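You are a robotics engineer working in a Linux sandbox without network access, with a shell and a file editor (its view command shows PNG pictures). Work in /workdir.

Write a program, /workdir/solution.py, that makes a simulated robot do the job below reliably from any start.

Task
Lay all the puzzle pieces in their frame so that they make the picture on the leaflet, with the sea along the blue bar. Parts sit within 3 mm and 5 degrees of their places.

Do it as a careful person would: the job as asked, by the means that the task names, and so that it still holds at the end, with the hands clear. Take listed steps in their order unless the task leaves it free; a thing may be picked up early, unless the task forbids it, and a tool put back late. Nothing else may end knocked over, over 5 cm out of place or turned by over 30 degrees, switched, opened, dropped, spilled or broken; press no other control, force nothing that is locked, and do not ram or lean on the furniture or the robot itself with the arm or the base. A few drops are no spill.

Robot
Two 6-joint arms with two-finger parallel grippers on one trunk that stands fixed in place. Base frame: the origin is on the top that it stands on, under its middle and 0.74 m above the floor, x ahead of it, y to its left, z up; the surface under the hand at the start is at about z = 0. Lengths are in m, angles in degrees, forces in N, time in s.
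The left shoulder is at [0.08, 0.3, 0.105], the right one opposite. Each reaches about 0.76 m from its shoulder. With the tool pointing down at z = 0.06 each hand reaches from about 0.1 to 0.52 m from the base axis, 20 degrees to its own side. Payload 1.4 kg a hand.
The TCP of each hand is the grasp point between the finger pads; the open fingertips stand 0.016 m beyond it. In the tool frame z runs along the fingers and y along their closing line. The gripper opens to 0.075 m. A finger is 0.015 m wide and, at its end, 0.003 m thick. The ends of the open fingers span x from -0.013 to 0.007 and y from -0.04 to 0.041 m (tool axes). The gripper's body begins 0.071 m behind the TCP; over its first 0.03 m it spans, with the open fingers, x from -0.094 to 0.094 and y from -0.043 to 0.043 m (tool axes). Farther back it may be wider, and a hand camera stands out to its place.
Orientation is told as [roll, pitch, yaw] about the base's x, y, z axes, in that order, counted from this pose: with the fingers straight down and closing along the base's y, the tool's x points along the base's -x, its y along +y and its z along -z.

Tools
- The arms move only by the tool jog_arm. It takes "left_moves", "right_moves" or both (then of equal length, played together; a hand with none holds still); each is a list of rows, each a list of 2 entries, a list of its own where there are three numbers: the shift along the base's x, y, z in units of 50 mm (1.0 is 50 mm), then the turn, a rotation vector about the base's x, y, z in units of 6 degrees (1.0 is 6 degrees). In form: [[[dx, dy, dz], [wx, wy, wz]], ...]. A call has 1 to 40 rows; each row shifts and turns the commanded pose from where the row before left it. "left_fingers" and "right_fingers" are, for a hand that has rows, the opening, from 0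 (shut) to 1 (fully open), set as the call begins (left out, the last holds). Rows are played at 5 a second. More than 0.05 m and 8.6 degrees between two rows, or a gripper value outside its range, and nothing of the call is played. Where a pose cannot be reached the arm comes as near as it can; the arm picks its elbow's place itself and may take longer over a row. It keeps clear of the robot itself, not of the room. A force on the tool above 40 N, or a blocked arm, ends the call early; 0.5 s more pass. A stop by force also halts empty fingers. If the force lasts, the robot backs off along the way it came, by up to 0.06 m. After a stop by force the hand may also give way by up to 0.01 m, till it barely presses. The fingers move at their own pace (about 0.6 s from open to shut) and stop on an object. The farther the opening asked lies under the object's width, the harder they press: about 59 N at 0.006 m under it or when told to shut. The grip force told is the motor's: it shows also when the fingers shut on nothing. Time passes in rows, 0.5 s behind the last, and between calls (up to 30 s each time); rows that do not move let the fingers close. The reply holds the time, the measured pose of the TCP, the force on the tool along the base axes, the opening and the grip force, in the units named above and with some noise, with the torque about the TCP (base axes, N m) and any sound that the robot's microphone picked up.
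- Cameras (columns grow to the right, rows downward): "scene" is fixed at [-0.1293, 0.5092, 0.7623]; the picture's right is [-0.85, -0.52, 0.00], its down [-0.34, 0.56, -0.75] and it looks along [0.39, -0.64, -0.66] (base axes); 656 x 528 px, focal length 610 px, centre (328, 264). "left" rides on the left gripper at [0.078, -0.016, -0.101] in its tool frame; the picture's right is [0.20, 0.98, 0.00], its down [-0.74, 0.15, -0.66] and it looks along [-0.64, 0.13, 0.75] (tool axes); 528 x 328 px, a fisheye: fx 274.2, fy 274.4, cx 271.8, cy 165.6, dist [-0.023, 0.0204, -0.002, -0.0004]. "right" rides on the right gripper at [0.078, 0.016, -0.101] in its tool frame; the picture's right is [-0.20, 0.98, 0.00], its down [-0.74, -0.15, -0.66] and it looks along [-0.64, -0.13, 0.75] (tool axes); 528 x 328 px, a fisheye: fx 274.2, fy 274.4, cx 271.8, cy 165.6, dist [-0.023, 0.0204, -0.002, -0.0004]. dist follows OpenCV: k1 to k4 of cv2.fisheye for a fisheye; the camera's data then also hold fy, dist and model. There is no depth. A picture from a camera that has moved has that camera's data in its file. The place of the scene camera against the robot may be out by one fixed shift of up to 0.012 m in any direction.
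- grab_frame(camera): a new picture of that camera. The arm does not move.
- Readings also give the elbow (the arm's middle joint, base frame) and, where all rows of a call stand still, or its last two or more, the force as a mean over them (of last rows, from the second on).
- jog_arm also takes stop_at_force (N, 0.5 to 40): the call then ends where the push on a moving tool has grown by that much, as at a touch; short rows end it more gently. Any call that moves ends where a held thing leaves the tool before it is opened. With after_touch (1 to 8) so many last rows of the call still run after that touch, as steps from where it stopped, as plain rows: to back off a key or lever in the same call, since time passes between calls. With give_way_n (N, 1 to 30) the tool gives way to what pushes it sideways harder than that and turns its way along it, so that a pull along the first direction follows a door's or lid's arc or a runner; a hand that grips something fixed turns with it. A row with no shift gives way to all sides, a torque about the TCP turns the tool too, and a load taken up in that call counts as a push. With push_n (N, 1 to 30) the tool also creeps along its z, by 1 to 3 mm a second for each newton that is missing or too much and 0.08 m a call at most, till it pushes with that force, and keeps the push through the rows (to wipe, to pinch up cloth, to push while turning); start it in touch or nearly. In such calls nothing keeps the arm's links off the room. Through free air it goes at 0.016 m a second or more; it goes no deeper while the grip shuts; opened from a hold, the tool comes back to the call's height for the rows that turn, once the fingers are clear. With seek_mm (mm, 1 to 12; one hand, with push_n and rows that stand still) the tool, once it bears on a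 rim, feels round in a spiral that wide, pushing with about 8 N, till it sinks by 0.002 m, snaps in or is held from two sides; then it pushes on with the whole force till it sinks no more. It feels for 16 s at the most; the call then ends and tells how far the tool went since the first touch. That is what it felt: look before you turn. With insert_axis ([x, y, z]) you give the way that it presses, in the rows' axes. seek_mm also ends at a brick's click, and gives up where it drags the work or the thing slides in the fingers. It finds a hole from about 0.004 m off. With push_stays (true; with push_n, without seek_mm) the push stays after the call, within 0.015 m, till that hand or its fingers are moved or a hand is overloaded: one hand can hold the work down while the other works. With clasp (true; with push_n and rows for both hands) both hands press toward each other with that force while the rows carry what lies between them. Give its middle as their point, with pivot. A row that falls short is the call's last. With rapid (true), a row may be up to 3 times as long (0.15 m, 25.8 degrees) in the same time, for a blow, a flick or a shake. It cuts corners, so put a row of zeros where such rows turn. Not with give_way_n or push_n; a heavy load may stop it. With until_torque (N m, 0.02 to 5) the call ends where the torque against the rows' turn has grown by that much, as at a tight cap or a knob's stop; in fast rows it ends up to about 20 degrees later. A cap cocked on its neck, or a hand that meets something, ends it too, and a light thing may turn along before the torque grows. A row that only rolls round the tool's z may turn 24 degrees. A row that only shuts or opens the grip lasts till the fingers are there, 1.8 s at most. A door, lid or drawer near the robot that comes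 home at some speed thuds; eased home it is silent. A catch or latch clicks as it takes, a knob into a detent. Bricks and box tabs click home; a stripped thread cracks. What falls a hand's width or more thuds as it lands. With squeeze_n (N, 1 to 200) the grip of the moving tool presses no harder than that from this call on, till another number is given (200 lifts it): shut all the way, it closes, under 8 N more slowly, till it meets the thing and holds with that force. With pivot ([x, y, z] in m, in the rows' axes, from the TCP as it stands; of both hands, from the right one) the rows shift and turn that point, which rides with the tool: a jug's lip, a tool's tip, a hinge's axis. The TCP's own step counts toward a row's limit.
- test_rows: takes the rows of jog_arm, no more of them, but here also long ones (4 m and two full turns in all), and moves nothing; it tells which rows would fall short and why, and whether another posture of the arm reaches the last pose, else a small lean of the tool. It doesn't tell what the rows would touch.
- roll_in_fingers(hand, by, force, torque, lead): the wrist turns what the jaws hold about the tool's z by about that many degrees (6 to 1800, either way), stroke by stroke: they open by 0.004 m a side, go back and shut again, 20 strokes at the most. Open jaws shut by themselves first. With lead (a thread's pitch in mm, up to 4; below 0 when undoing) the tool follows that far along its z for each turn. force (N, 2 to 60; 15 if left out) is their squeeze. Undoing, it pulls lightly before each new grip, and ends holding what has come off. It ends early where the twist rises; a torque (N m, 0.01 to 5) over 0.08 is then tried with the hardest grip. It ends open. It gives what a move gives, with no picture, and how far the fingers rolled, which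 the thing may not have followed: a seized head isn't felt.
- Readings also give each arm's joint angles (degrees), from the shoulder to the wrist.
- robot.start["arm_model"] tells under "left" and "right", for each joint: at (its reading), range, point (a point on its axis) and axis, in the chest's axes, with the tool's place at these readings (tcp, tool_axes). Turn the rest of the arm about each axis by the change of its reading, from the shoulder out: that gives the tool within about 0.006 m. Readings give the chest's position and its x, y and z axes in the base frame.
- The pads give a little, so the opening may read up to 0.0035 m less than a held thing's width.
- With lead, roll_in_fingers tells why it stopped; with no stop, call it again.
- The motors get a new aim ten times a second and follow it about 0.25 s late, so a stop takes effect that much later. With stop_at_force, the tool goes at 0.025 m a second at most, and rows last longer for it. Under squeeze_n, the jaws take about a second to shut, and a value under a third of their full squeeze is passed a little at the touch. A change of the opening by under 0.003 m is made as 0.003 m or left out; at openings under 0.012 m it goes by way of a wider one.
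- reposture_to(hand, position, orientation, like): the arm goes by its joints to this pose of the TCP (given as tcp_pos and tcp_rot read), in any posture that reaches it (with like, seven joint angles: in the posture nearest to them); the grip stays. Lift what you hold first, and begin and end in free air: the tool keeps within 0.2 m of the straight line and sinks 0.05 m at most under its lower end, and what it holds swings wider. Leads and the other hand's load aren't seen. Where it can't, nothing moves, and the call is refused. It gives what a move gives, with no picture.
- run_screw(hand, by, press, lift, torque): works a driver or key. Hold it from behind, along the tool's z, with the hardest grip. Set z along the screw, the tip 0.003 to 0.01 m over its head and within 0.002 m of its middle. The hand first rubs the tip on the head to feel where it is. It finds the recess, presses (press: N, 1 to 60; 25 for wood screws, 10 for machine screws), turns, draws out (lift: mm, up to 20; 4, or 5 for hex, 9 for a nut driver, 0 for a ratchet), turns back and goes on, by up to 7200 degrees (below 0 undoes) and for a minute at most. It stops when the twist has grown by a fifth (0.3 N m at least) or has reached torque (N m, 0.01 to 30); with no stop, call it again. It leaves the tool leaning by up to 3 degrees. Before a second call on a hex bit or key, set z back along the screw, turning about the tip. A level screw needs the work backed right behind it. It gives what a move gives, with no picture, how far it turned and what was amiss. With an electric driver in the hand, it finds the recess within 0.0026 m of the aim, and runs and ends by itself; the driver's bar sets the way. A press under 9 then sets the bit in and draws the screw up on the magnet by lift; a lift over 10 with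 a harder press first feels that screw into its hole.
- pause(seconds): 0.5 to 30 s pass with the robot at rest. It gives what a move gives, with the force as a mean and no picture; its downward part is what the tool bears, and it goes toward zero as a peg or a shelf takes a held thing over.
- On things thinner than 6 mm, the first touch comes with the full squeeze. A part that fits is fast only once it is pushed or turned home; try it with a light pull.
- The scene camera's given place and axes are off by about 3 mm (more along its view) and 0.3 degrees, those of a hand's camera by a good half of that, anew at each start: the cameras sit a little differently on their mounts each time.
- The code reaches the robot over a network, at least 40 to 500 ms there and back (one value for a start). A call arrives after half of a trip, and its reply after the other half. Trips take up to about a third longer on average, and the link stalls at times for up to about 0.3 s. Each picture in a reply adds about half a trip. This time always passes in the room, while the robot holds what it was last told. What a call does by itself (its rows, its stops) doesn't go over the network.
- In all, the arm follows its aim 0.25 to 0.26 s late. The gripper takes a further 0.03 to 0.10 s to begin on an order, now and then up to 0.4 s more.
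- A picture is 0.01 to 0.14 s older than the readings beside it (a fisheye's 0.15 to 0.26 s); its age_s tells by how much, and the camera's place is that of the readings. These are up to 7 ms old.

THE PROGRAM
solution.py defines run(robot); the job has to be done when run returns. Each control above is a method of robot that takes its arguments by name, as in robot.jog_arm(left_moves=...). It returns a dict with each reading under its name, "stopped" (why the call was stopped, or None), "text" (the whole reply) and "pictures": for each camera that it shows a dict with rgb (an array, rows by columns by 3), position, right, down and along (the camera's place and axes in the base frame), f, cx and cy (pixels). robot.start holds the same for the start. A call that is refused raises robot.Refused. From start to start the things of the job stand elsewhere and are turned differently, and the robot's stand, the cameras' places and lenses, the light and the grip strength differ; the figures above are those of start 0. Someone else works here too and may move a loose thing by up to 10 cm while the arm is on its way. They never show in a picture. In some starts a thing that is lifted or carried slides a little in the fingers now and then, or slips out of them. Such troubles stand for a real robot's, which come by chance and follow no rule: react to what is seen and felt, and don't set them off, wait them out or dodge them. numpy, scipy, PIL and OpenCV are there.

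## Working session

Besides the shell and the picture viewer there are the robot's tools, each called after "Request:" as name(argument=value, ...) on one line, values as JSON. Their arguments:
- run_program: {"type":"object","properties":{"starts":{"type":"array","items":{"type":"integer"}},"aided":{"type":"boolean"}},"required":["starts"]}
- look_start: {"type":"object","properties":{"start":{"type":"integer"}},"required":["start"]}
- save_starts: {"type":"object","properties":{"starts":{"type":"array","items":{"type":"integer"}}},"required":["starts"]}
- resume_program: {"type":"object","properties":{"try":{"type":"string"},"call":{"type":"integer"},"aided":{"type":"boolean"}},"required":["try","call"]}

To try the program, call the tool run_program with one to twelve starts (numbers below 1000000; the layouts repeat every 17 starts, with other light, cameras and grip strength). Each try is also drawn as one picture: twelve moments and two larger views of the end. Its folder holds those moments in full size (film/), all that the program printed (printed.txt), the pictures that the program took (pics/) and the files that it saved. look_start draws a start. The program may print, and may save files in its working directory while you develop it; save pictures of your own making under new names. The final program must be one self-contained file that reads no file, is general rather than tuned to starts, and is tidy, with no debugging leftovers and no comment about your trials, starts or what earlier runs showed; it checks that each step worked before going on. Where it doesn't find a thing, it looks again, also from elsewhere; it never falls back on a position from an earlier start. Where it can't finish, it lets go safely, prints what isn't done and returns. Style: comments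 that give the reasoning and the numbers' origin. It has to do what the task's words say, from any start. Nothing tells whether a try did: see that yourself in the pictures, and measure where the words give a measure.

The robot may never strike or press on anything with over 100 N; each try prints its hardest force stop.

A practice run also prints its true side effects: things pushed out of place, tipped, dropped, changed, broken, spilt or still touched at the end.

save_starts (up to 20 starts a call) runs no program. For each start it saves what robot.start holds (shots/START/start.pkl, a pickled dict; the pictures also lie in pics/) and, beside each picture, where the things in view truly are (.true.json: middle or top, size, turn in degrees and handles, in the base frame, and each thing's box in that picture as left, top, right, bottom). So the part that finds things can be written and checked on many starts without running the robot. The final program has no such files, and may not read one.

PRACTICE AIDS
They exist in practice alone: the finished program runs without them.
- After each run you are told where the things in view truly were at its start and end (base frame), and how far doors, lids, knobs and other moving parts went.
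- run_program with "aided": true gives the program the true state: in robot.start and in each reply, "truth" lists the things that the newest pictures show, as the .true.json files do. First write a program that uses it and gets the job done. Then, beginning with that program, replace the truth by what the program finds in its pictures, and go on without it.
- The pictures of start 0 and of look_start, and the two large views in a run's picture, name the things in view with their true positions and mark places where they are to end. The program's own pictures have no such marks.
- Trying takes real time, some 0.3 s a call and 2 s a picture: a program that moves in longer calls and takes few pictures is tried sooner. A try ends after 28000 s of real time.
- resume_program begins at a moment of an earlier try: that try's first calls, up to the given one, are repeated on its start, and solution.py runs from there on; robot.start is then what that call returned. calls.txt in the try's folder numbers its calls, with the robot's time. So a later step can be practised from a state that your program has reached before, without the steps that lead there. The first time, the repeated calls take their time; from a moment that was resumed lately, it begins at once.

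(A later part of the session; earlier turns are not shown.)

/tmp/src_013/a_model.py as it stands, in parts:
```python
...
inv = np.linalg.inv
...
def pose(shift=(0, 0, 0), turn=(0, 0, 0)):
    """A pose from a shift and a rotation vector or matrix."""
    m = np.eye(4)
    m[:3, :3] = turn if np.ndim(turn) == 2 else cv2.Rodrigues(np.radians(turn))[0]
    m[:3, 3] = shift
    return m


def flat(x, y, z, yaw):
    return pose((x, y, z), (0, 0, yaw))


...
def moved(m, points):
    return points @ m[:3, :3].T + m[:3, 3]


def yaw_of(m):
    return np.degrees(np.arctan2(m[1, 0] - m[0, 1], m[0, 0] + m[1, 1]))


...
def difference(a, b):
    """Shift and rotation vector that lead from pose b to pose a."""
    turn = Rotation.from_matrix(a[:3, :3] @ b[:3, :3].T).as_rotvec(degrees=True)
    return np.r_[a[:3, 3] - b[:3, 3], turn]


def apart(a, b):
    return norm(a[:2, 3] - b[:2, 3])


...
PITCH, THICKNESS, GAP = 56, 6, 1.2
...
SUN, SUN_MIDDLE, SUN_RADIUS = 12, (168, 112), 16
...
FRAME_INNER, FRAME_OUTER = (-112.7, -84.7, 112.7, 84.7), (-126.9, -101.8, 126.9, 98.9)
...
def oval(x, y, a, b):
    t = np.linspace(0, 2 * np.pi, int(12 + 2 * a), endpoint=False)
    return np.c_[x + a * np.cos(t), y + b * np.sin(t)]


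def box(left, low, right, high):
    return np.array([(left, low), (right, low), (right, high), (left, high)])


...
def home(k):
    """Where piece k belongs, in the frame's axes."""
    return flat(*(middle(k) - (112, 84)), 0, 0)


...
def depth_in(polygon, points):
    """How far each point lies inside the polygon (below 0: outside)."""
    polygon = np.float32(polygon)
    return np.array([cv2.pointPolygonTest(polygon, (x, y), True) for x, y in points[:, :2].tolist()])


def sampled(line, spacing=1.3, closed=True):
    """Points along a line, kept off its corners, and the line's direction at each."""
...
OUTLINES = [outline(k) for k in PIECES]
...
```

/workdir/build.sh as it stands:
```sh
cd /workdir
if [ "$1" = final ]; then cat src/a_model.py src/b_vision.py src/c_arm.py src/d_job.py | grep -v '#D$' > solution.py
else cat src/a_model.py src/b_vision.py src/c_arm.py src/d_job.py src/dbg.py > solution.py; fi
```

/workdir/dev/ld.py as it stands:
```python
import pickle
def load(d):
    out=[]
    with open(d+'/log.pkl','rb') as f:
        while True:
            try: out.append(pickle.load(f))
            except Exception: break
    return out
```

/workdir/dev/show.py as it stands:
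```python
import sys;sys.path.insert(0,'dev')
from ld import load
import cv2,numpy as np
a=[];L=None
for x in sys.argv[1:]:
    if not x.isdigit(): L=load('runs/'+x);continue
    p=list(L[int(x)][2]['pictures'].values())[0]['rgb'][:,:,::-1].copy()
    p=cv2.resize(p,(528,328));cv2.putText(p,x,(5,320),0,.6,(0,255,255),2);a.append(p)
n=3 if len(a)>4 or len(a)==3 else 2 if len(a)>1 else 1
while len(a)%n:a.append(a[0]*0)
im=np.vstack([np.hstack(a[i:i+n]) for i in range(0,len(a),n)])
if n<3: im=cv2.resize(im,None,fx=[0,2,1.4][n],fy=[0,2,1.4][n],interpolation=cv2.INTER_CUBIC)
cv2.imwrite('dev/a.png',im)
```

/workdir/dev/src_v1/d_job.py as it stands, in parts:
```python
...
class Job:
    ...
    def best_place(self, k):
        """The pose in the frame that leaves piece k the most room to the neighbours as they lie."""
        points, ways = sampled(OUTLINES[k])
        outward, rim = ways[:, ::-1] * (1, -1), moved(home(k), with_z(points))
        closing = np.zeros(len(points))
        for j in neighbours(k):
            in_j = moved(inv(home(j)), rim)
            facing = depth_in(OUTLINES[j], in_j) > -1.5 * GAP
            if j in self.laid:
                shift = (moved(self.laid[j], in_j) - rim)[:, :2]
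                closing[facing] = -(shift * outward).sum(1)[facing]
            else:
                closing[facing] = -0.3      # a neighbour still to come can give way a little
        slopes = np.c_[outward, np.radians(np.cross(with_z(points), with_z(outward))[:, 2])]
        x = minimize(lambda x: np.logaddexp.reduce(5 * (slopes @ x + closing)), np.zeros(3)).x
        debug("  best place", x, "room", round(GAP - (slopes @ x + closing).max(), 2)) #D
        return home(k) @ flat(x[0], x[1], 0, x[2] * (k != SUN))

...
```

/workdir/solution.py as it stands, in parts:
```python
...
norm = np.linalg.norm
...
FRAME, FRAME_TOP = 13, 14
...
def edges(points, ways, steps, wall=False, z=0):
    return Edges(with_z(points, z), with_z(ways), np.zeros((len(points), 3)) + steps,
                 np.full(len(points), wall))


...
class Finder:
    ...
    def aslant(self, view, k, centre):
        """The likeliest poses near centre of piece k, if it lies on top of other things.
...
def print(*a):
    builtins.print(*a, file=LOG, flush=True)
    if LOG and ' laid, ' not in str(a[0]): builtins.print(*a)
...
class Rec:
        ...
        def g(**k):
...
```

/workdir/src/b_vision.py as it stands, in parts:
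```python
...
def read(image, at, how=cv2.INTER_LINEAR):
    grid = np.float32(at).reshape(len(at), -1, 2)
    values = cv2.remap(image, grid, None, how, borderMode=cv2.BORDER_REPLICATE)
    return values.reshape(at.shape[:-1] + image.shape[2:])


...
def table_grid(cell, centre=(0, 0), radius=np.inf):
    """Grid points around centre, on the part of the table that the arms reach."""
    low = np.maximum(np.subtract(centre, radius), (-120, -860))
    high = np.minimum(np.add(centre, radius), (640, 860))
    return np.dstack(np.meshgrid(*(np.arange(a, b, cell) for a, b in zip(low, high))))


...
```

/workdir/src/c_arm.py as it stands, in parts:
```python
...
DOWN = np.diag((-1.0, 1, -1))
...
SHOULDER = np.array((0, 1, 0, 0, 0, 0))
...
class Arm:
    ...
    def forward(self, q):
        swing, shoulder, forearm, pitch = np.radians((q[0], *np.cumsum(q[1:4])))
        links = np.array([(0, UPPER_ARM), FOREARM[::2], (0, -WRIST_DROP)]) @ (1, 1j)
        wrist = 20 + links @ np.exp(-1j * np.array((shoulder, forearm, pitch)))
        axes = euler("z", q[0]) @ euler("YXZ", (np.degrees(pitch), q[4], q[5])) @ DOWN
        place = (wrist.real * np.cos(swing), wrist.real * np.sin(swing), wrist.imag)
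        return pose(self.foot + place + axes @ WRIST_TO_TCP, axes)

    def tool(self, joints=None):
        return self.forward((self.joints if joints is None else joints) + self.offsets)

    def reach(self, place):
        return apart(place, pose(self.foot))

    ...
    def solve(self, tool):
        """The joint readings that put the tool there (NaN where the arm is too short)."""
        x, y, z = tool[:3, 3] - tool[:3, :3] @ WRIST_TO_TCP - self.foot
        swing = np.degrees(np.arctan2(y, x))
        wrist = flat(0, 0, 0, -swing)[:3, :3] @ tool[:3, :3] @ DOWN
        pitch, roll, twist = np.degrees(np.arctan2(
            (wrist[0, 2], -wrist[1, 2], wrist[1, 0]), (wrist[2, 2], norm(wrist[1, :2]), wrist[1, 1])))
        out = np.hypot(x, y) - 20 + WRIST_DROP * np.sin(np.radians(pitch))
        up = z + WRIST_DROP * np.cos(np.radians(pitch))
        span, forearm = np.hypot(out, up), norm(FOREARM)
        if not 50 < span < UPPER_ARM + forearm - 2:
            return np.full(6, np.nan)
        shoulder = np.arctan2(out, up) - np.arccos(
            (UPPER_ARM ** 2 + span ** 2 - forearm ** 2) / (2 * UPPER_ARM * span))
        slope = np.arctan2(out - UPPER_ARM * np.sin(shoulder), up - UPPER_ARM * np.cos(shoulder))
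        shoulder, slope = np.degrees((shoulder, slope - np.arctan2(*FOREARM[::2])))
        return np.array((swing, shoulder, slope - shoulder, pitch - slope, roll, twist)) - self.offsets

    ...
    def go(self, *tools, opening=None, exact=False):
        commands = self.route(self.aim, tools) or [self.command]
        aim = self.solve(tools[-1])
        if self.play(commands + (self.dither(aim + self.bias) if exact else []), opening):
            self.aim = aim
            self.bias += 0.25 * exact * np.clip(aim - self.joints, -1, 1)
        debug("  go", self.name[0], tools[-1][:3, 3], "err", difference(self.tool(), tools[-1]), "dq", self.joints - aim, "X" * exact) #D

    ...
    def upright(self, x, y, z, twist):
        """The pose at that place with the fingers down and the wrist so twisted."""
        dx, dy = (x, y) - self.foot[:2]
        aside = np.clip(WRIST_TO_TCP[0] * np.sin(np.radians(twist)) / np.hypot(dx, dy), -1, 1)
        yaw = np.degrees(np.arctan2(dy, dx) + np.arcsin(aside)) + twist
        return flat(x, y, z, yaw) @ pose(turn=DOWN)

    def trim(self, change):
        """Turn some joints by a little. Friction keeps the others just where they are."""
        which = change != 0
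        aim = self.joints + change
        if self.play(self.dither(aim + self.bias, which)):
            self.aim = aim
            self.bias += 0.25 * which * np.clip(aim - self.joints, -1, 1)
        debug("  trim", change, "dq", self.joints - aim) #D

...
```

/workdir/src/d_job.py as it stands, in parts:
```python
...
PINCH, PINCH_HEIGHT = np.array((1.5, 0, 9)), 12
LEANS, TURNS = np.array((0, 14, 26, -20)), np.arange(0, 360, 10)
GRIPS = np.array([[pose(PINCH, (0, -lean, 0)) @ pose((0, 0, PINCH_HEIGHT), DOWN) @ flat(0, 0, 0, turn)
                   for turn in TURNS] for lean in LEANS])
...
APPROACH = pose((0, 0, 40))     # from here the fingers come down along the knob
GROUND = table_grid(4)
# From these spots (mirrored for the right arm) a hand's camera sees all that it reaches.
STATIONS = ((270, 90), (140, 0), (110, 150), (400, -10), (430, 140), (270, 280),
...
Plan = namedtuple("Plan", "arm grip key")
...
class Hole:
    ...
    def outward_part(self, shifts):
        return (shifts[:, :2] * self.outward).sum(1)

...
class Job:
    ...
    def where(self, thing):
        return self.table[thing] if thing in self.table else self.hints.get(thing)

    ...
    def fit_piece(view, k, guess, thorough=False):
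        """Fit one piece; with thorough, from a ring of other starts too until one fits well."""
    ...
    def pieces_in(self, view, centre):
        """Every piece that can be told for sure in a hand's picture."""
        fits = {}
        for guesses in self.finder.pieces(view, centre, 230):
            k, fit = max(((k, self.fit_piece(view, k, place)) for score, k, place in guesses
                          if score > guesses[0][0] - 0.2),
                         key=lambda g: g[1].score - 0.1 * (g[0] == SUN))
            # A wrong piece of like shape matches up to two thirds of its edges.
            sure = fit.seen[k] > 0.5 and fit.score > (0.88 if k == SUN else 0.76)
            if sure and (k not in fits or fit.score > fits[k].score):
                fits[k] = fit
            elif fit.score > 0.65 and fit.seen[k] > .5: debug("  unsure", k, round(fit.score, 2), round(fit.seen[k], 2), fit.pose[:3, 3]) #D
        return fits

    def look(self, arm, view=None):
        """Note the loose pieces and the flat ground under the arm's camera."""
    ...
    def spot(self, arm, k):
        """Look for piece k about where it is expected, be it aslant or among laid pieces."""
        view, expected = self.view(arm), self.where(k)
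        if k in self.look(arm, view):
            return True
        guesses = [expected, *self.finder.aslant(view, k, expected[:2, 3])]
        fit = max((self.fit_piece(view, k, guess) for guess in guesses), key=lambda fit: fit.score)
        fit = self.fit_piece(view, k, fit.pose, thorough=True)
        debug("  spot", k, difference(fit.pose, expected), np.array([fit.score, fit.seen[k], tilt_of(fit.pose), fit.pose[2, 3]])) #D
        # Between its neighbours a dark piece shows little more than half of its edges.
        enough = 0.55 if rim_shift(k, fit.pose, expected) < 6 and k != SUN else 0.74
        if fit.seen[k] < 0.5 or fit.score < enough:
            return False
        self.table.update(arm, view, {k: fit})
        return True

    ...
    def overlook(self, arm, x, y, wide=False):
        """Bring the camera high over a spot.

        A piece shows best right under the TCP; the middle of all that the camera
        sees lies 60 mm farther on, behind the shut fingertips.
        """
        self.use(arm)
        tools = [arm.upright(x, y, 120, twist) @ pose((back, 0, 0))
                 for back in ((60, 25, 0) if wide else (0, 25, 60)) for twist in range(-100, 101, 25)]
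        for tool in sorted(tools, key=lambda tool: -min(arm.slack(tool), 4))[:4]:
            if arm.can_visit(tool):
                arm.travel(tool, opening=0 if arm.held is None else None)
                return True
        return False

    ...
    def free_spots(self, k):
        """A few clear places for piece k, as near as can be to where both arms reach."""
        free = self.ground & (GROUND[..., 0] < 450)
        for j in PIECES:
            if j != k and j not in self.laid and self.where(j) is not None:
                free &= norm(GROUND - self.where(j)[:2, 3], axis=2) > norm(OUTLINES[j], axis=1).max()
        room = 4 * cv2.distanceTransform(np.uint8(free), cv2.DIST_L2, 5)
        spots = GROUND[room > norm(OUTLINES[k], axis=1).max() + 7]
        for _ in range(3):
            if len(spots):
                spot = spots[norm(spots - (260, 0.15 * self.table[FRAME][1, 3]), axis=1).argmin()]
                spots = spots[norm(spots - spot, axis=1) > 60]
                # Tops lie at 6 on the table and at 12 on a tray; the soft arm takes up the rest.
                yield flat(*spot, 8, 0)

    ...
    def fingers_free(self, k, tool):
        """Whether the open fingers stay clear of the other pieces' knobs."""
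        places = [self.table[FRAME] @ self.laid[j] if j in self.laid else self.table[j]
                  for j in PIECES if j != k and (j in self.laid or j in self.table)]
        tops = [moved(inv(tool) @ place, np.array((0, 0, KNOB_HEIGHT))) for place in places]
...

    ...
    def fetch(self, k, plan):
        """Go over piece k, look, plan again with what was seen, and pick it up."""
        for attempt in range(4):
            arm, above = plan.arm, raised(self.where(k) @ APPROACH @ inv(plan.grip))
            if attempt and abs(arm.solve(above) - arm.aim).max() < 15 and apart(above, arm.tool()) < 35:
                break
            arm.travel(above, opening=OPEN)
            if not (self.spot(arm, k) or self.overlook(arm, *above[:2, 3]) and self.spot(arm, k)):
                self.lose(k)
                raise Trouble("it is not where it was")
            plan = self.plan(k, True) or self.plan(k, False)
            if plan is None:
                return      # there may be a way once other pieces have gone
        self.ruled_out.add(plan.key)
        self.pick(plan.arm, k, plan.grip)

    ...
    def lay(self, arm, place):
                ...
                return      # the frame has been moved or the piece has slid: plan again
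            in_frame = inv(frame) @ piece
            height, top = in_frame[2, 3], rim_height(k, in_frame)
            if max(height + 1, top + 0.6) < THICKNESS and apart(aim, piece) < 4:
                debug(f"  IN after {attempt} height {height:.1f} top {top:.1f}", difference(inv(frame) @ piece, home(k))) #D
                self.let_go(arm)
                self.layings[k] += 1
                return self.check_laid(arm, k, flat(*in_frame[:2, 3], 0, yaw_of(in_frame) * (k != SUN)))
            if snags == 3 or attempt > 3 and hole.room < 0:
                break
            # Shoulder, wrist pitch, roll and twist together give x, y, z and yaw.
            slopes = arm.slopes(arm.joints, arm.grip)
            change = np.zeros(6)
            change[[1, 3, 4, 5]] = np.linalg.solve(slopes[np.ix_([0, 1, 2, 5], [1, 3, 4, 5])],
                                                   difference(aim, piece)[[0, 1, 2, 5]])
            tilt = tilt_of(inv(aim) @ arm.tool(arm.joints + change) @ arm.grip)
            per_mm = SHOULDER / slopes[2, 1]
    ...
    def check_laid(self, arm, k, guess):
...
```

View /workdir/runs/014_start139/film.png

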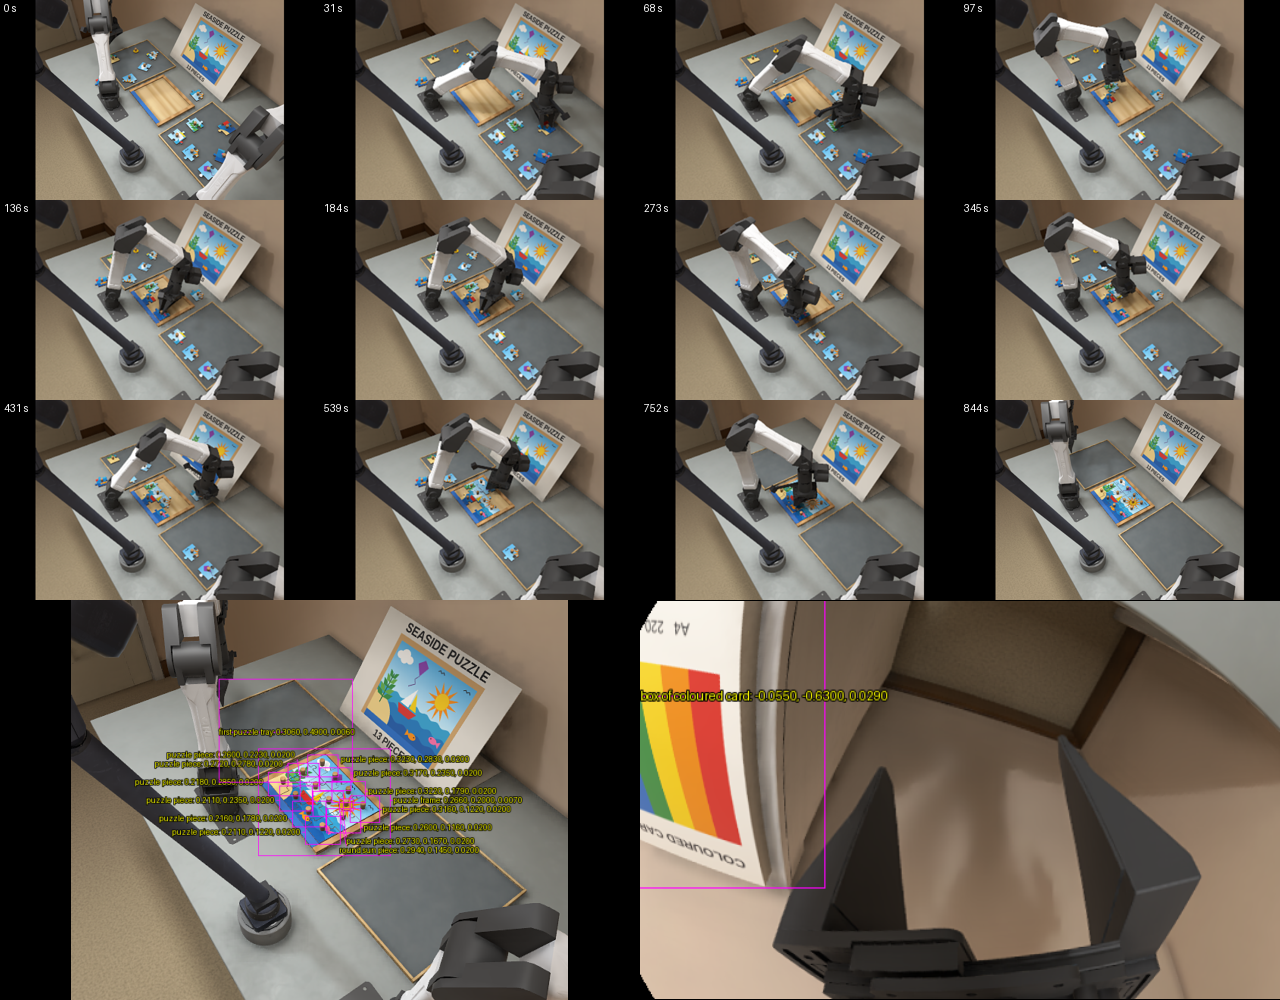

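```bash
cd /workdir && grep "grip 3" runs/014_start139/debug.txt | head -18; python dev/show.py 014_start139 57 66 74 78
```

```text
[62 125]   grip 3 [-0.02  0.25  0.14  0.22 -2.33  0.27] [-5.08  0.24 19.08] 0.84 11.4
[64 131]   grip 3 [ 0.    0.01 -0.02  0.09  1.27  0.01] [-5.08  0.25 19.06] 1.0 11.4
[66 136]   grip 3 [-0.24  0.01  0.42 -0.25 -3.61 -0.11] [-5.32  0.26 19.48] 0.83 11.4
[68 142]   grip 3 [ 0.07 -0.02 -0.19 -0.01  2.84 -0.09] [-5.24  0.24 19.3 ] 0.91 11.4
[70 147]   grip 3 [ 0.15  0.03 -0.21  0.47  0.6   0.36] [-5.09  0.27 19.08] 1.0 11.4
[72 152]   grip 3 [ 0.   -0.   -0.01  0.04  0.09  0.04] [-5.08  0.27 19.08] 0.99 11.4
[74 154]   grip 3 [-0.32 -0.15  0.16  0.69 -2.98 -0.14] [-5.4   0.12 19.24] 0.83 11.3
[76 159]   grip 3 [-0.13  0.   -0.23  0.18  0.32  0.21] [-5.54  0.12 19.  ] 0.82 11.3
[78 162]   grip 3 [-0.23 -0.1  -0.    0.3  -0.62  0.08] [-5.77  0.02 19.  ] 0.76 11.4
[80 167]   grip 3 [ 0.02  0.04  0.17 -0.76 -2.88 -0.39] [-5.75  0.07 19.17] 0.78 11.4
[82 173]   grip 3 [ 0.08  0.02 -0.22  0.25  3.68  0.42] [-5.67  0.08 18.95] 0.82 11.4
[84 179]   grip 3 [ 0.14  0.03 -0.1  -0.02 -0.88  0.22] [-5.53  0.12 18.85] 0.78 11.4
[86 184]   grip 3 [-0.08  0.01  0.13 -0.54  0.04 -0.14] [-5.61  0.12 18.98] 0.78 11.3
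[88 189]   grip 3 [ 0.36  0.05 -0.45  1.09  1.38  0.89] [-5.25  0.18 18.54] 0.78 11.3
[90 192]   grip 3 [-0.46 -0.04  0.56 -1.25 -3.22 -0.96] [-5.71  0.14 19.1 ] 0.74 11.3
[93 200]   grip 3 [-0.02 -0.02 -0.01 -0.05  0.68  0.06] [-5.73  0.12 19.09] 0.78 11.3
[97 211]   grip 3 [ 0.32 -0.05 -0.44  0.86  0.68  0.68] [-5.4   0.07 18.65] 0.83 11.3
[115 251]   grip 3 [-0.15  0.23  0.41  0.06  0.03 -0.91] [-0.2   0.23 22.37] 0.89 11.6
```

View /workdir/dev/a.png

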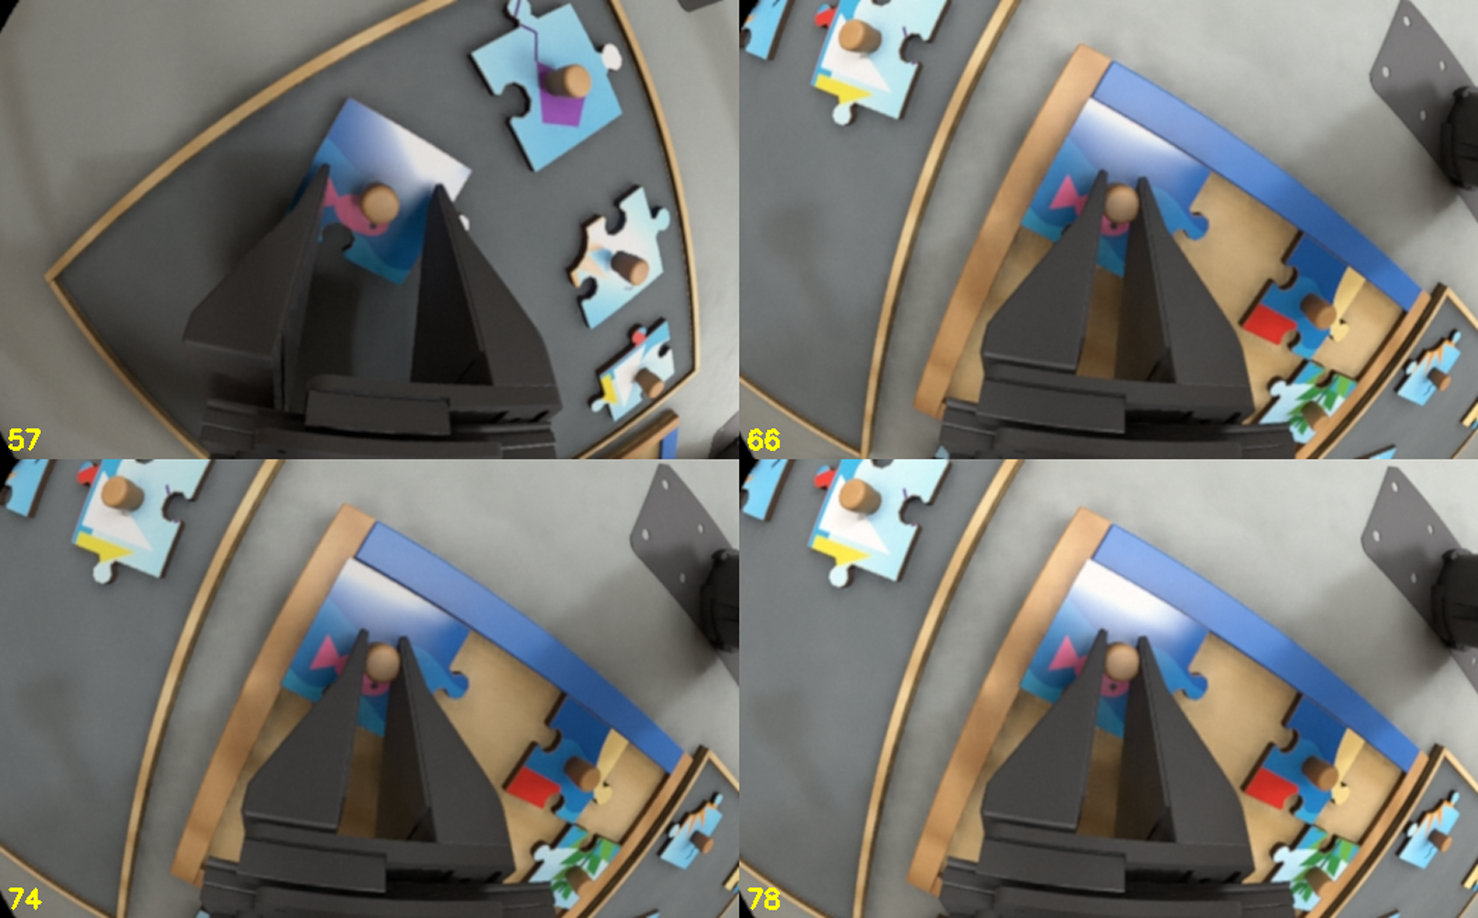

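```bash
cd /workdir && python - <<'E'
import sys
sys.path.insert(0,'/workdir/dev'); from ed import sub
sub('d_job.py',
'''        if k in self.look(arm, view):
            return True
        guesses = [expected, *self.finder.aslant(view, k, expected[:2, 3])]
        fit = max((self.fit_piece(view, k, guess) for guess in guesses), key=lambda fit: fit.score)
''','''        found = self.look(arm, view)
        if k in found:
            return True
        others = ([fit.pose for fit in found.values()]
                  + [self.table[FRAME] @ place for place in self.laid.values()])

        def merit(fit):
            """Where another piece is known to be, it is that one's like shape that matches."""
            return fit.score * all(norm((fit.pose - other)[:3, 3]) > 10 for other in others)

        guesses = [expected, *self.finder.aslant(view, k, expected[:2, 3])]
        fit = max((self.fit_piece(view, k, guess) for guess in guesses), key=merit)
''',
"if fit.seen[k] < 0.5 or fit.score < enough:","if fit.seen[k] < 0.5 or merit(fit) < enough:",
"# A wrong piece of like shape matches up to two thirds of its edges.","# A wrong piece of like shape matches under three quarters of its edges.",
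"if snags == 3 or attempt > 3 and hole.room < 0:","if snags == 3 or (attempt > 3 and hole.room < 0):",
'''            if not (self.spot(arm, k) or self.overlook(arm, *above[:2, 3]) and self.spot(arm, k)):''',
'''            if not (self.spot(arm, k) or (self.overlook(arm, *above[:2, 3]) and self.spot(arm, k))):''')
E
bash build.sh final; wc solution.py; awk 'length>100{print length": "FNR": "$0}' solution.py; python -m pyflakes solution.py 2>&1 | head; grep -n "debug\|#D\|traceback\|open(" solution.py; sed -n '/^class Job/,/def glance/p;/    def lay(/,/def measure_laid/p' solution.py
```

```text
 1559  9852 77139 solution.py
101: 150:         ((250, 160, 45), [oval(147.85, 15.1, 11.3, 6.85), [(138.9, 15), (128.6, 23), (128.6, 7.2)]]),
101: 151:         ((250, 115, 165), [oval(197.1, 37.05, 11.3, 6.85), [(206.2, 37), (216.4, 45), (216.4, 29)]]),
101: 222:     return np.array([cv2.pointPolygonTest(polygon, (x, y), True) for x, y in points[:, :2].tolist()])
104: 487:                 guesses.setdefault(k, (scores[spot, kind], k, flat(*grid[tuple(spots[spot])], z, turn)))
102: 619:             (wrist[0, 2], -wrist[1, 2], wrist[1, 0]), (wrist[2, 2], norm(wrist[1, :2]), wrist[1, 1])))
103: 629:         return np.array((swing, shoulder, slope - shoulder, pitch - slope, roll, twist)) - self.offsets
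103: 639:         room = np.append(room, np.hypot(aside, ahead - np.clip(ahead, 0, self.reach(tool) - 60)) - 118)
106: 661:             shift, turn = norm(difference(self.forward(q), self.forward(steps[-1])).reshape(2, 3), axis=1)
101: 688:         count = 2 + int(max(norm(b - a) / 35, abs(change[0] + change[5]) / 7, abs(change).max() / 9))
103: 812:         points, ways = map(np.concatenate, zip(sampled(one[::-1], 2, False), sampled(other, 2, False)))
102: 866:         for thing, fit in sorted(fits.items(), key=lambda item: np.trace(item[1].covariance[:5, :5])):
102: 901: GRIPS = np.array([[pose(PINCH, (0, -lean, 0)) @ pose((0, 0, PINCH_HEIGHT), DOWN) @ flat(0, 0, 0, turn)
101: 948:             self.widths = np.where(depth_in(OUTLINES[j], in_j) > -1.5 * GAP, GAP + give, self.widths)
101: 962:         return self.widths - self.outward_part(moved(place, self.edge) - moved(self.home, self.edge))
101: 994:                                    for (score, k, _), fit in zip(guesses, fits)), key=lambda g: g[0])
102: 1143:                  for back in ((60, 25, 0) if wide else (0, 25, 60)) for twist in range(-100, 101, 25)]
101: 1208:                 free &= norm(GROUND - self.where(j)[:2, 3], axis=2) > norm(OUTLINES[j], axis=1).max()
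101: 1265:                     options.append((self.fingers_free(k, tool), value, Plan(arm, GRIPS[index], key)))
104: 1288:             if attempt and abs(arm.solve(above) - arm.aim).max() < 15 and apart(above, arm.tool()) < 35:
102: 1317:             arm.go(arm.tool() @ held @ inv(grip) if k != SUN else arm.tool() @ pose(miss), exact=True)
104: 1392:                 return self.check_laid(arm, k, flat(*in_frame[:2, 3], 0, yaw_of(in_frame) * (k != SUN)))
101: 1448:         return place, flush and apart(place, home(k)) < 2.5 and abs(yaw_of(place)) * (k != SUN) < 4.2
104: 1481:         over_frame = depth_in(box(*FRAME_OUTER), (inv(self.table[FRAME]) @ place)[None, :3, 3])[0] > -10
101: 1559:     print(f"not done: pieces {missing} are not in their places" if missing else "the puzzle is laid")
python3.13: No module named pyflakes
class Job:
    def __init__(self, robot):
        self.robot, self.table, self.finder = robot, Table(), Finder()
        self.arms = [Arm(robot, name, self.table.offsets[name]) for name in ("left", "right")]
        self.troubles = (Trouble, robot.Refused, ValueError)
        self.hints = {}             # rough places of things that no hand has looked at
        self.laid = {}              # pieces in the frame, with their poses in its axes
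        self.ground = np.zeros(GROUND.shape[:2], bool)      # where it is seen to be flat
        self.origin = None          # where the held piece came from
        self.misfit = None          # the piece that has just failed to go in
        self.bad_sides = {k: [] for k in PIECES}    # the hidden sides when that happened
        self.again = set()          # laid pieces that are to be laid anew
        self.wrong = set()          # laid pieces that failed the last check
        self.ruled_out = set()      # the keys of plans that have failed
        self.frame_score = 1        # how well the frame fitted last time
        self.failures, self.searches, self.layings = Counter(), Counter(), Counter()

    # -- looking

    def glance(self, picture):
    def lay(self, arm, place):
        """Line the held piece up just over its hole, lower it in and let go.

        A dither lands within about half a millimetre, by chance, so it is repeated
        until the picture shows a hit. The last bit is left to the shoulder alone.
        """
        k, dips, snags, dodge, grip = arm.held, 0, 0, np.zeros(3), arm.grip
        arm.travel(raised(place @ inv(arm.grip)))
        # The shoulder's arc slants, the more the nearer the hole is. The piece is let
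        # go at the depth where it has drifted by half a gap inside the hole.
        slant = arm.slopes(arm.solve(place @ inv(arm.grip)), arm.grip)[:3, 1]
        depth = np.clip(GAP / 2 * abs(slant[2]) / norm(slant[:2]), 1.7, 3)
        for attempt in range(24):
            view = self.view(arm)
            frame = self.see_frame(arm, view)
            frame = arm.tool() @ arm.mount @ inv(view.camera) @ frame @ pose(dodge)
            piece, hole = arm.tool() @ arm.grip, Hole(k, self.laid)
            # It is aimed for most of the way down; in a tight hole, for the very top.
            level = THICKNESS - depth * np.clip(hole.room - 0.35, 0, 0.8)
            aim = frame @ hole.best @ pose((0, 0, level))
            if k == SUN:
                aim = aim @ flat(0, 0, 0, yaw_of(inv(aim) @ piece))
            if apart(aim, place) > 25 or arm.slack(aim @ inv(arm.grip)) < -2:
                return      # the frame has been moved or the piece has slid: plan again
            in_frame = inv(frame) @ piece
            height, top = in_frame[2, 3], rim_height(k, in_frame)
            if max(height + 1, top + 0.6) < THICKNESS and apart(aim, piece) < 4:
                self.let_go(arm)
                self.layings[k] += 1
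                return self.check_laid(arm, k, flat(*in_frame[:2, 3], 0, yaw_of(in_frame) * (k != SUN)))
            if snags == 3 or (attempt > 3 and hole.room < 0):
                break
            # Shoulder, wrist pitch, roll and twist together give x, y, z and yaw.
            slopes = arm.slopes(arm.joints, arm.grip)
            change = np.zeros(6)
            change[[1, 3, 4, 5]] = np.linalg.solve(slopes[np.ix_([0, 1, 2, 5], [1, 3, 4, 5])],
                                                   difference(aim, piece)[[0, 1, 2, 5]])
            tilt = tilt_of(inv(aim) @ arm.tool(arm.joints + change) @ arm.grip)
            per_mm = SHOULDER / slopes[2, 1]
            entering, arriving = (arm.tool(arm.joints + per_mm * (z - height)) @ arm.grip
                                  for z in (THICKNESS, level))
            spare, miss = hole.gaps(inv(frame) @ entering).min(), rim_shift(k, aim, arriving)
            # The demands ease with time, and once the piece is on its way down.
            grace = 0.015 * attempt + 0.4 * bool(dips)
            on_course = spare > 0.3 * hole.room - grace and miss < 0.6 + grace and tilt < 2.5
            low, high = height < THICKNESS + 1.5, height > HOVER + 5
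            if on_course and dips < 2 and not high:
                dips, grip = dips + 1, grip if dips else arm.grip
                arm.dip(per_mm[1] * (THICKNESS - depth - max(height, top - 0.6)))
                continue
            if dips:
                # It has snagged, and tipped up in the fingers on that side: keep away from there.
                downhill = (in_frame - inv(frame) @ arm.tool() @ grip)[:2, 2]
                dodge[:2] += 0.8 * unit(downhill, soft=np.radians(1))
                dips, snags = 0, snags + 1
            if low or high or tilt > 1.5:
                hover = arm.tool(arm.solve(aim @ inv(arm.grip)) + per_mm * (HOVER - level))
                if low:
                    arm.dip(per_mm[1] * (HOVER + 1 - height))
                arm.go(hover, exact=True)
            else:
                # A joint that is nearly right (in mm at the rim) is better left alone.
                effect = abs(change) * (0, 0, 0, 4.4, 3.2, 1)
                arm.trim(change * (effect >= min(np.clip(hole.room / 3, 0.1, 0.25), effect.max())))
        self.misfit = k
        self.bad_sides[k].append(hidden_side(arm.grip))
        raise Trouble("it does not go into its hole")

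    def make_room(self):
        """Check the misfit's neighbours; if its hole is tight, lay the one most to blame again."""
        k, self.misfit = self.misfit, None
        around = [j for j in neighbours(k) if j in self.laid]
        if around and self.check(around) and Hole(k, self.laid).room < 0.5:
            self.again.add(max(around, key=lambda j: Hole(k, {**self.laid, j: home(j)}).room))

    def measure_laid(self, view, frame, k, guess):
```

```bash
cd /workdir && python - <<'E'
import sys
sys.path.insert(0,'/workdir/dev'); from ed import sub
sub('a_model.py',
"[oval(147.85, 15.1, 11.3, 6.85), [(138.9","[oval(147.85, 15.1, 11.3, 6.85),\n                          [(138.9",
"[oval(197.1, 37.05, 11.3, 6.85), [(206.2","[oval(197.1, 37.05, 11.3, 6.85),\n                           [(206.2",
"cv2.pointPolygonTest(polygon, (x, y), True) for x, y in points","cv2.pointPolygonTest(polygon, xy, True) for xy in points")
sub('b_vision.py',
'''                guesses.setdefault(k, (scores[spot, kind], k, flat(*grid[tuple(spots[spot])], z, turn)))
''','''                place = flat(*grid[tuple(spots[spot])], z, turn)
                guesses.setdefault(k, (scores[spot, kind], k, place))
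''')
sub('c_arm.py',
'''        pitch, roll, twist = np.degrees(np.arctan2(
            (wrist[0, 2], -wrist[1, 2], wrist[1, 0]), (wrist[2, 2], norm(wrist[1, :2]), wrist[1, 1])))
''','''        pitch, roll, twist = np.degrees(np.arctan2((wrist[0, 2], -wrist[1, 2], wrist[1, 0]),
                                                   (wrist[2, 2], norm(wrist[1, :2]), wrist[1, 1])))
''',
'''        return np.array((swing, shoulder, slope - shoulder, pitch - slope, roll, twist)) - self.offsets
''','''        return (swing, shoulder, slope - shoulder, pitch - slope, roll, twist) - self.offsets
''',
'''        room = np.append(room, np.hypot(aside, ahead - np.clip(ahead, 0, self.reach(tool) - 60)) - 118)
''','''        beyond = ahead - np.clip(ahead, 0, self.reach(tool) - 60)
        room = np.append(room, np.hypot(aside, beyond) - 118)
''',
'''            shift, turn = norm(difference(self.forward(q), self.forward(steps[-1])).reshape(2, 3), axis=1)
''','''            step = difference(self.forward(q), self.forward(steps[-1]))
            shift, turn = norm(step[:3]), norm(step[3:])
''',
'''        count = 2 + int(max(norm(b - a) / 35, abs(change[0] + change[5]) / 7, abs(change).max() / 9))
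''','''        yaw = change[0] + change[5]
        count = 2 + int(max(norm(b - a) / 35, abs(yaw) / 7, abs(change).max() / 9))
''',
'''        points, ways = map(np.concatenate, zip(sampled(one[::-1], 2, False), sampled(other, 2, False)))
''','''        points, ways = np.hstack([sampled(line, 2, closed=False) for line in (one[::-1], other)])
''',
'''        for thing, fit in sorted(fits.items(), key=lambda item: np.trace(item[1].covariance[:5, :5])):
''','''        for thing in sorted(fits, key=lambda k: np.trace(fits[k].covariance[:5, :5])):
            fit = fits[thing]
''',
'''    def trim(self, change):
''','''    def correction(self, aim):
        """The joint turns that bring the held piece to aim, and those that lift it by 1 mm.

        Shoulder, wrist pitch, roll and twist together give x, y, z and yaw.
        """
        slopes, miss = self.slopes(self.joints, self.grip), difference(aim, self.tool() @ self.grip)
        joints, parts, change = [1, 3, 4, 5], [0, 1, 2, 5], np.zeros(6)
        change[joints] = np.linalg.solve(slopes[np.ix_(parts, joints)], miss[parts])
        return change, SHOULDER / slopes[2, 1]

    def trim(self, change):
''')
sub('d_job.py',
'''GRIPS = np.array([[pose(PINCH, (0, -lean, 0)) @ pose((0, 0, PINCH_HEIGHT), DOWN) @ flat(0, 0, 0, turn)
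                   for turn in TURNS] for lean in LEANS])
''','''GRIPS = np.array([[pose(PINCH, (0, -lean, 0)) @ pose((0, 0, PINCH_HEIGHT), DOWN)
                   @ flat(0, 0, 0, turn) for turn in TURNS] for lean in LEANS])
''',
'''            self.widths = np.where(depth_in(OUTLINES[j], in_j) > -1.5 * GAP, GAP + give, self.widths)
''','''            facing = depth_in(OUTLINES[j], in_j) > -1.5 * GAP
            self.widths = np.where(facing, GAP + give, self.widths)
''',
'''        return self.widths - self.outward_part(moved(place, self.edge) - moved(self.home, self.edge))
''','''        """The gaps all round the piece's lower edge, if it is there."""
        shifts = moved(place, self.edge) - moved(self.home, self.edge)
        return self.widths - self.outward_part(shifts)
''',
'''                                   for (score, k, _), fit in zip(guesses, fits)), key=lambda g: g[0])
''','''                                   for (score, k, _), fit in zip(guesses, fits)),
                                  key=lambda guess: guess[0])
''',
'''        tools = [arm.upright(x, y, 120, twist) @ pose((back, 0, 0))
                 for back in ((60, 25, 0) if wide else (0, 25, 60)) for twist in range(-100, 101, 25)]
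''','''        tools = [arm.upright(x, y, 120, twist) @ pose((back, 0, 0))
                 for back in sorted((0, 25, 60), reverse=wide) for twist in range(-100, 101, 25)]
''',
'''                free &= norm(GROUND - self.where(j)[:2, 3], axis=2) > norm(OUTLINES[j], axis=1).max()
''','''                free &= norm(GROUND - self.where(j)[:2, 3], axis=2) > RADII[j]
''',
"GROUND[room > norm(OUTLINES[k], axis=1).max() + 7]","GROUND[room > RADII[k] + 7]",
"GROUND = table_grid(4)\n","RADII = [norm(rim, axis=1).max() for rim in OUTLINES]\nGROUND = table_grid(4)\n",
'''            if attempt and abs(arm.solve(above) - arm.aim).max() < 15 and apart(above, arm.tool()) < 35:
''','''            there = abs(arm.solve(above) - arm.aim).max() < 15 and apart(above, arm.tool()) < 35
            if attempt and there:
''',
'''            arm.go(arm.tool() @ held @ inv(grip) if k != SUN else arm.tool() @ pose(miss), exact=True)
''','''            arm.go(arm.tool() @ (pose(miss) if k == SUN else held @ inv(grip)), exact=True)
''',
'''                return self.check_laid(arm, k, flat(*in_frame[:2, 3], 0, yaw_of(in_frame) * (k != SUN)))
''','''                guess = flat(*in_frame[:2, 3], 0, yaw_of(in_frame) * (k != SUN))
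                return self.check_laid(arm, k, guess)
''',
("            # Shoulder, wrist pitch, roll and twist together","            tilt = tilt_of"),"            change, per_mm = arm.correction(aim)\n",
"            per_mm = SHOULDER / slopes[2, 1]\n","",
'''        return place, flush and apart(place, home(k)) < 2.5 and abs(yaw_of(place)) * (k != SUN) < 4.2
''','''        true = apart(place, home(k)) < 2.5 and (k == SUN or abs(yaw_of(place)) < 4.2)
        return place, flush and true
'''.replace('true','near'),
'''        over_frame = depth_in(box(*FRAME_OUTER), (inv(self.table[FRAME]) @ place)[None, :3, 3])[0] > -10
        return over_frame or place[2, 3] > 18''','''        in_frame = inv(self.table[FRAME]) @ place
        over_frame = depth_in(box(*FRAME_OUTER), in_frame[None, :3, 3])[0] > -10
        return over_frame or place[2, 3] > 18''',
'''print(f"not done: pieces {missing} are not in their places" if missing''','''print(f"not done: pieces {missing} are not in place" if missing''')
E
bash build.sh final; awk 'length>100{print length": "FNR": "$0}' solution.py
cat > dev/same.py <<'E'
# replay a recorded run through the current solution.py; report the largest difference in the calls
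import sys, pickle, os
os.environ['OMP_NUM_THREADS']='1'
import numpy as np, io, contextlib
d=sys.argv[1]
def it(d):
    with open(d+'/log.pkl','rb') as f:
        while True:
            try: yield pickle.load(f)
            except EOFError: return
class R:
    class Refused(Exception): pass
    def __init__(s): s.g=it(d); s.start=next(s.g)[2]; s.n=0; s.worst=0
    def __getattr__(s,n):
        def f(**k):
            m,kk,o=next(s.g); s.n+=1
            assert m==n and k.keys()==kk.keys(),(s.n,m,n)
            for a in k:
                if not isinstance(k[a],str):
                    assert np.shape(k[a])==np.shape(kk[a]),(s.n,a)
                    s.worst=max(s.worst,abs(np.array(k[a])-kk[a]).max())
            return o
        return f
G={'__name__':'sol'}; exec(open('/workdir/solution.py').read(),G); r=R(); o=io.StringIO()
try:
    with contextlib.redirect_stdout(o): G['run'](r)
except (AssertionError,StopIteration) as e: print('diverged',e)
print(d,r.n,r.worst,o.getvalue().split('\n')[-2:])
E
for s in 136 139 146 148; do python dev/same.py runs/014_start$s & done; wait
python - <<'E'
import ast,re,collections
s=open('/workdir/solution.py').read(); t=ast.parse(s)
c=collections.Counter(n.id if isinstance(n,ast.Name) else n.attr for n in ast.walk(t) if isinstance(n,(ast.Name,ast.Attribute)) and isinstance(n.ctx,ast.Load))
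for n in ast.walk(t):
    if isinstance(n,(ast.FunctionDef,ast.ClassDef)) and not c[n.name]: print('unused def',n.name)
    if isinstance(n,ast.Attribute) and isinstance(n.ctx,ast.Store) and not c[n.attr]: print('unused attr',n.attr)
    if isinstance(n,ast.Name) and isinstance(n.ctx,ast.Store) and not c[n.id] and n.id!='_': print('unused name',n.id)
    if isinstance(n,ast.FunctionDef):
        st={m.id for m in ast.walk(n) if isinstance(m,ast.Name) and isinstance(m.ctx,ast.Store)}|{a.arg for a in n.args.args}
        ld={m.id for m in ast.walk(n) if isinstance(m,ast.Name) and isinstance(m.ctx,ast.Load)}
        if st-ld-{'_'}: print(n.name,st-ld-{'_'})
import builtins
stored={n.id for n in ast.walk(t) if isinstance(n,ast.Name) and isinstance(n.ctx,ast.Store)}|{n.name for n in ast.walk(t) if isinstance(n,(ast.FunctionDef,ast.ClassDef))}|{n.arg for n in ast.walk(t) if isinstance(n,ast.arg)}|{a.asname or a.name for n in ast.walk(t) if isinstance(n,(ast.Import,ast.ImportFrom)) for a in n.names}
print('undefined',{n.id for n in ast.walk(t) if isinstance(n,ast.Name)}-stored-set(dir(builtins)))
E
```

```text
101: 1287:                     options.append((self.fingers_free(k, tool), value, Plan(arm, GRIPS[index], key)))
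runs/014_start146 389 3.3306690738754696e-14 ['the puzzle is laid', '']
runs/014_start136 356 1.4210854715202004e-14 ['the puzzle is laid', '']
runs/014_start148 406 4.944655795924291e-14 ['the puzzle is laid', '']
runs/014_start139 419 2.842170943040401e-14 ['the puzzle is laid', '']
unused def run
unused def __init__
unused def __init__
unused def __init__
unused def __init__
unused def __contains__
unused def __getitem__
unused def __init__
unused def __init__
undefined {'trouble'}
```

```bash
cd /workdir && python - <<'E'
import sys
sys.path.insert(0,'/workdir/dev'); from ed import sub
sub('d_job.py','''                    options.append((self.fingers_free(k, tool), value, Plan(arm, GRIPS[index], key)))
''','''                    plan = Plan(arm, GRIPS[index], key)
                    options.append((self.fingers_free(k, tool), value, plan))
''')
E
bash build.sh final; python dev/same.py runs/014_start149; md5sum solution.py; cp solution.py /tmp/final_v1.py; tail -25 solution.py
```

```text
runs/014_start149 355 3.352873534367973e-14 ['the puzzle is laid', '']
0286a3ed8414b3f1c819bf70e9603162  solution.py
                self.recover()

    def recover(self):
        """Open and raise each hand that is at work but has no knob in it."""
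        for arm in self.arms:
            if not arm.parked and not (arm.held is not None and self.knob_in(arm)):
                with suppress(*self.troubles):
                    self.let_go(arm)

    def finish(self):
        """Put down what is still held and take the hands away, trying each step twice."""
        for arm in self.arms * 2:
            with suppress(*self.troubles):
                if arm.held is not None:
                    self.put_back(arm)
                arm.park()
            self.recover()


def run(robot):
    job = Job(robot)
    job.work()
    job.finish()
    missing = [k for k in PIECES if k not in job.laid or k in job.wrong]
    print(f"not done: pieces {missing} are not in place" if missing else "the puzzle is laid")
```

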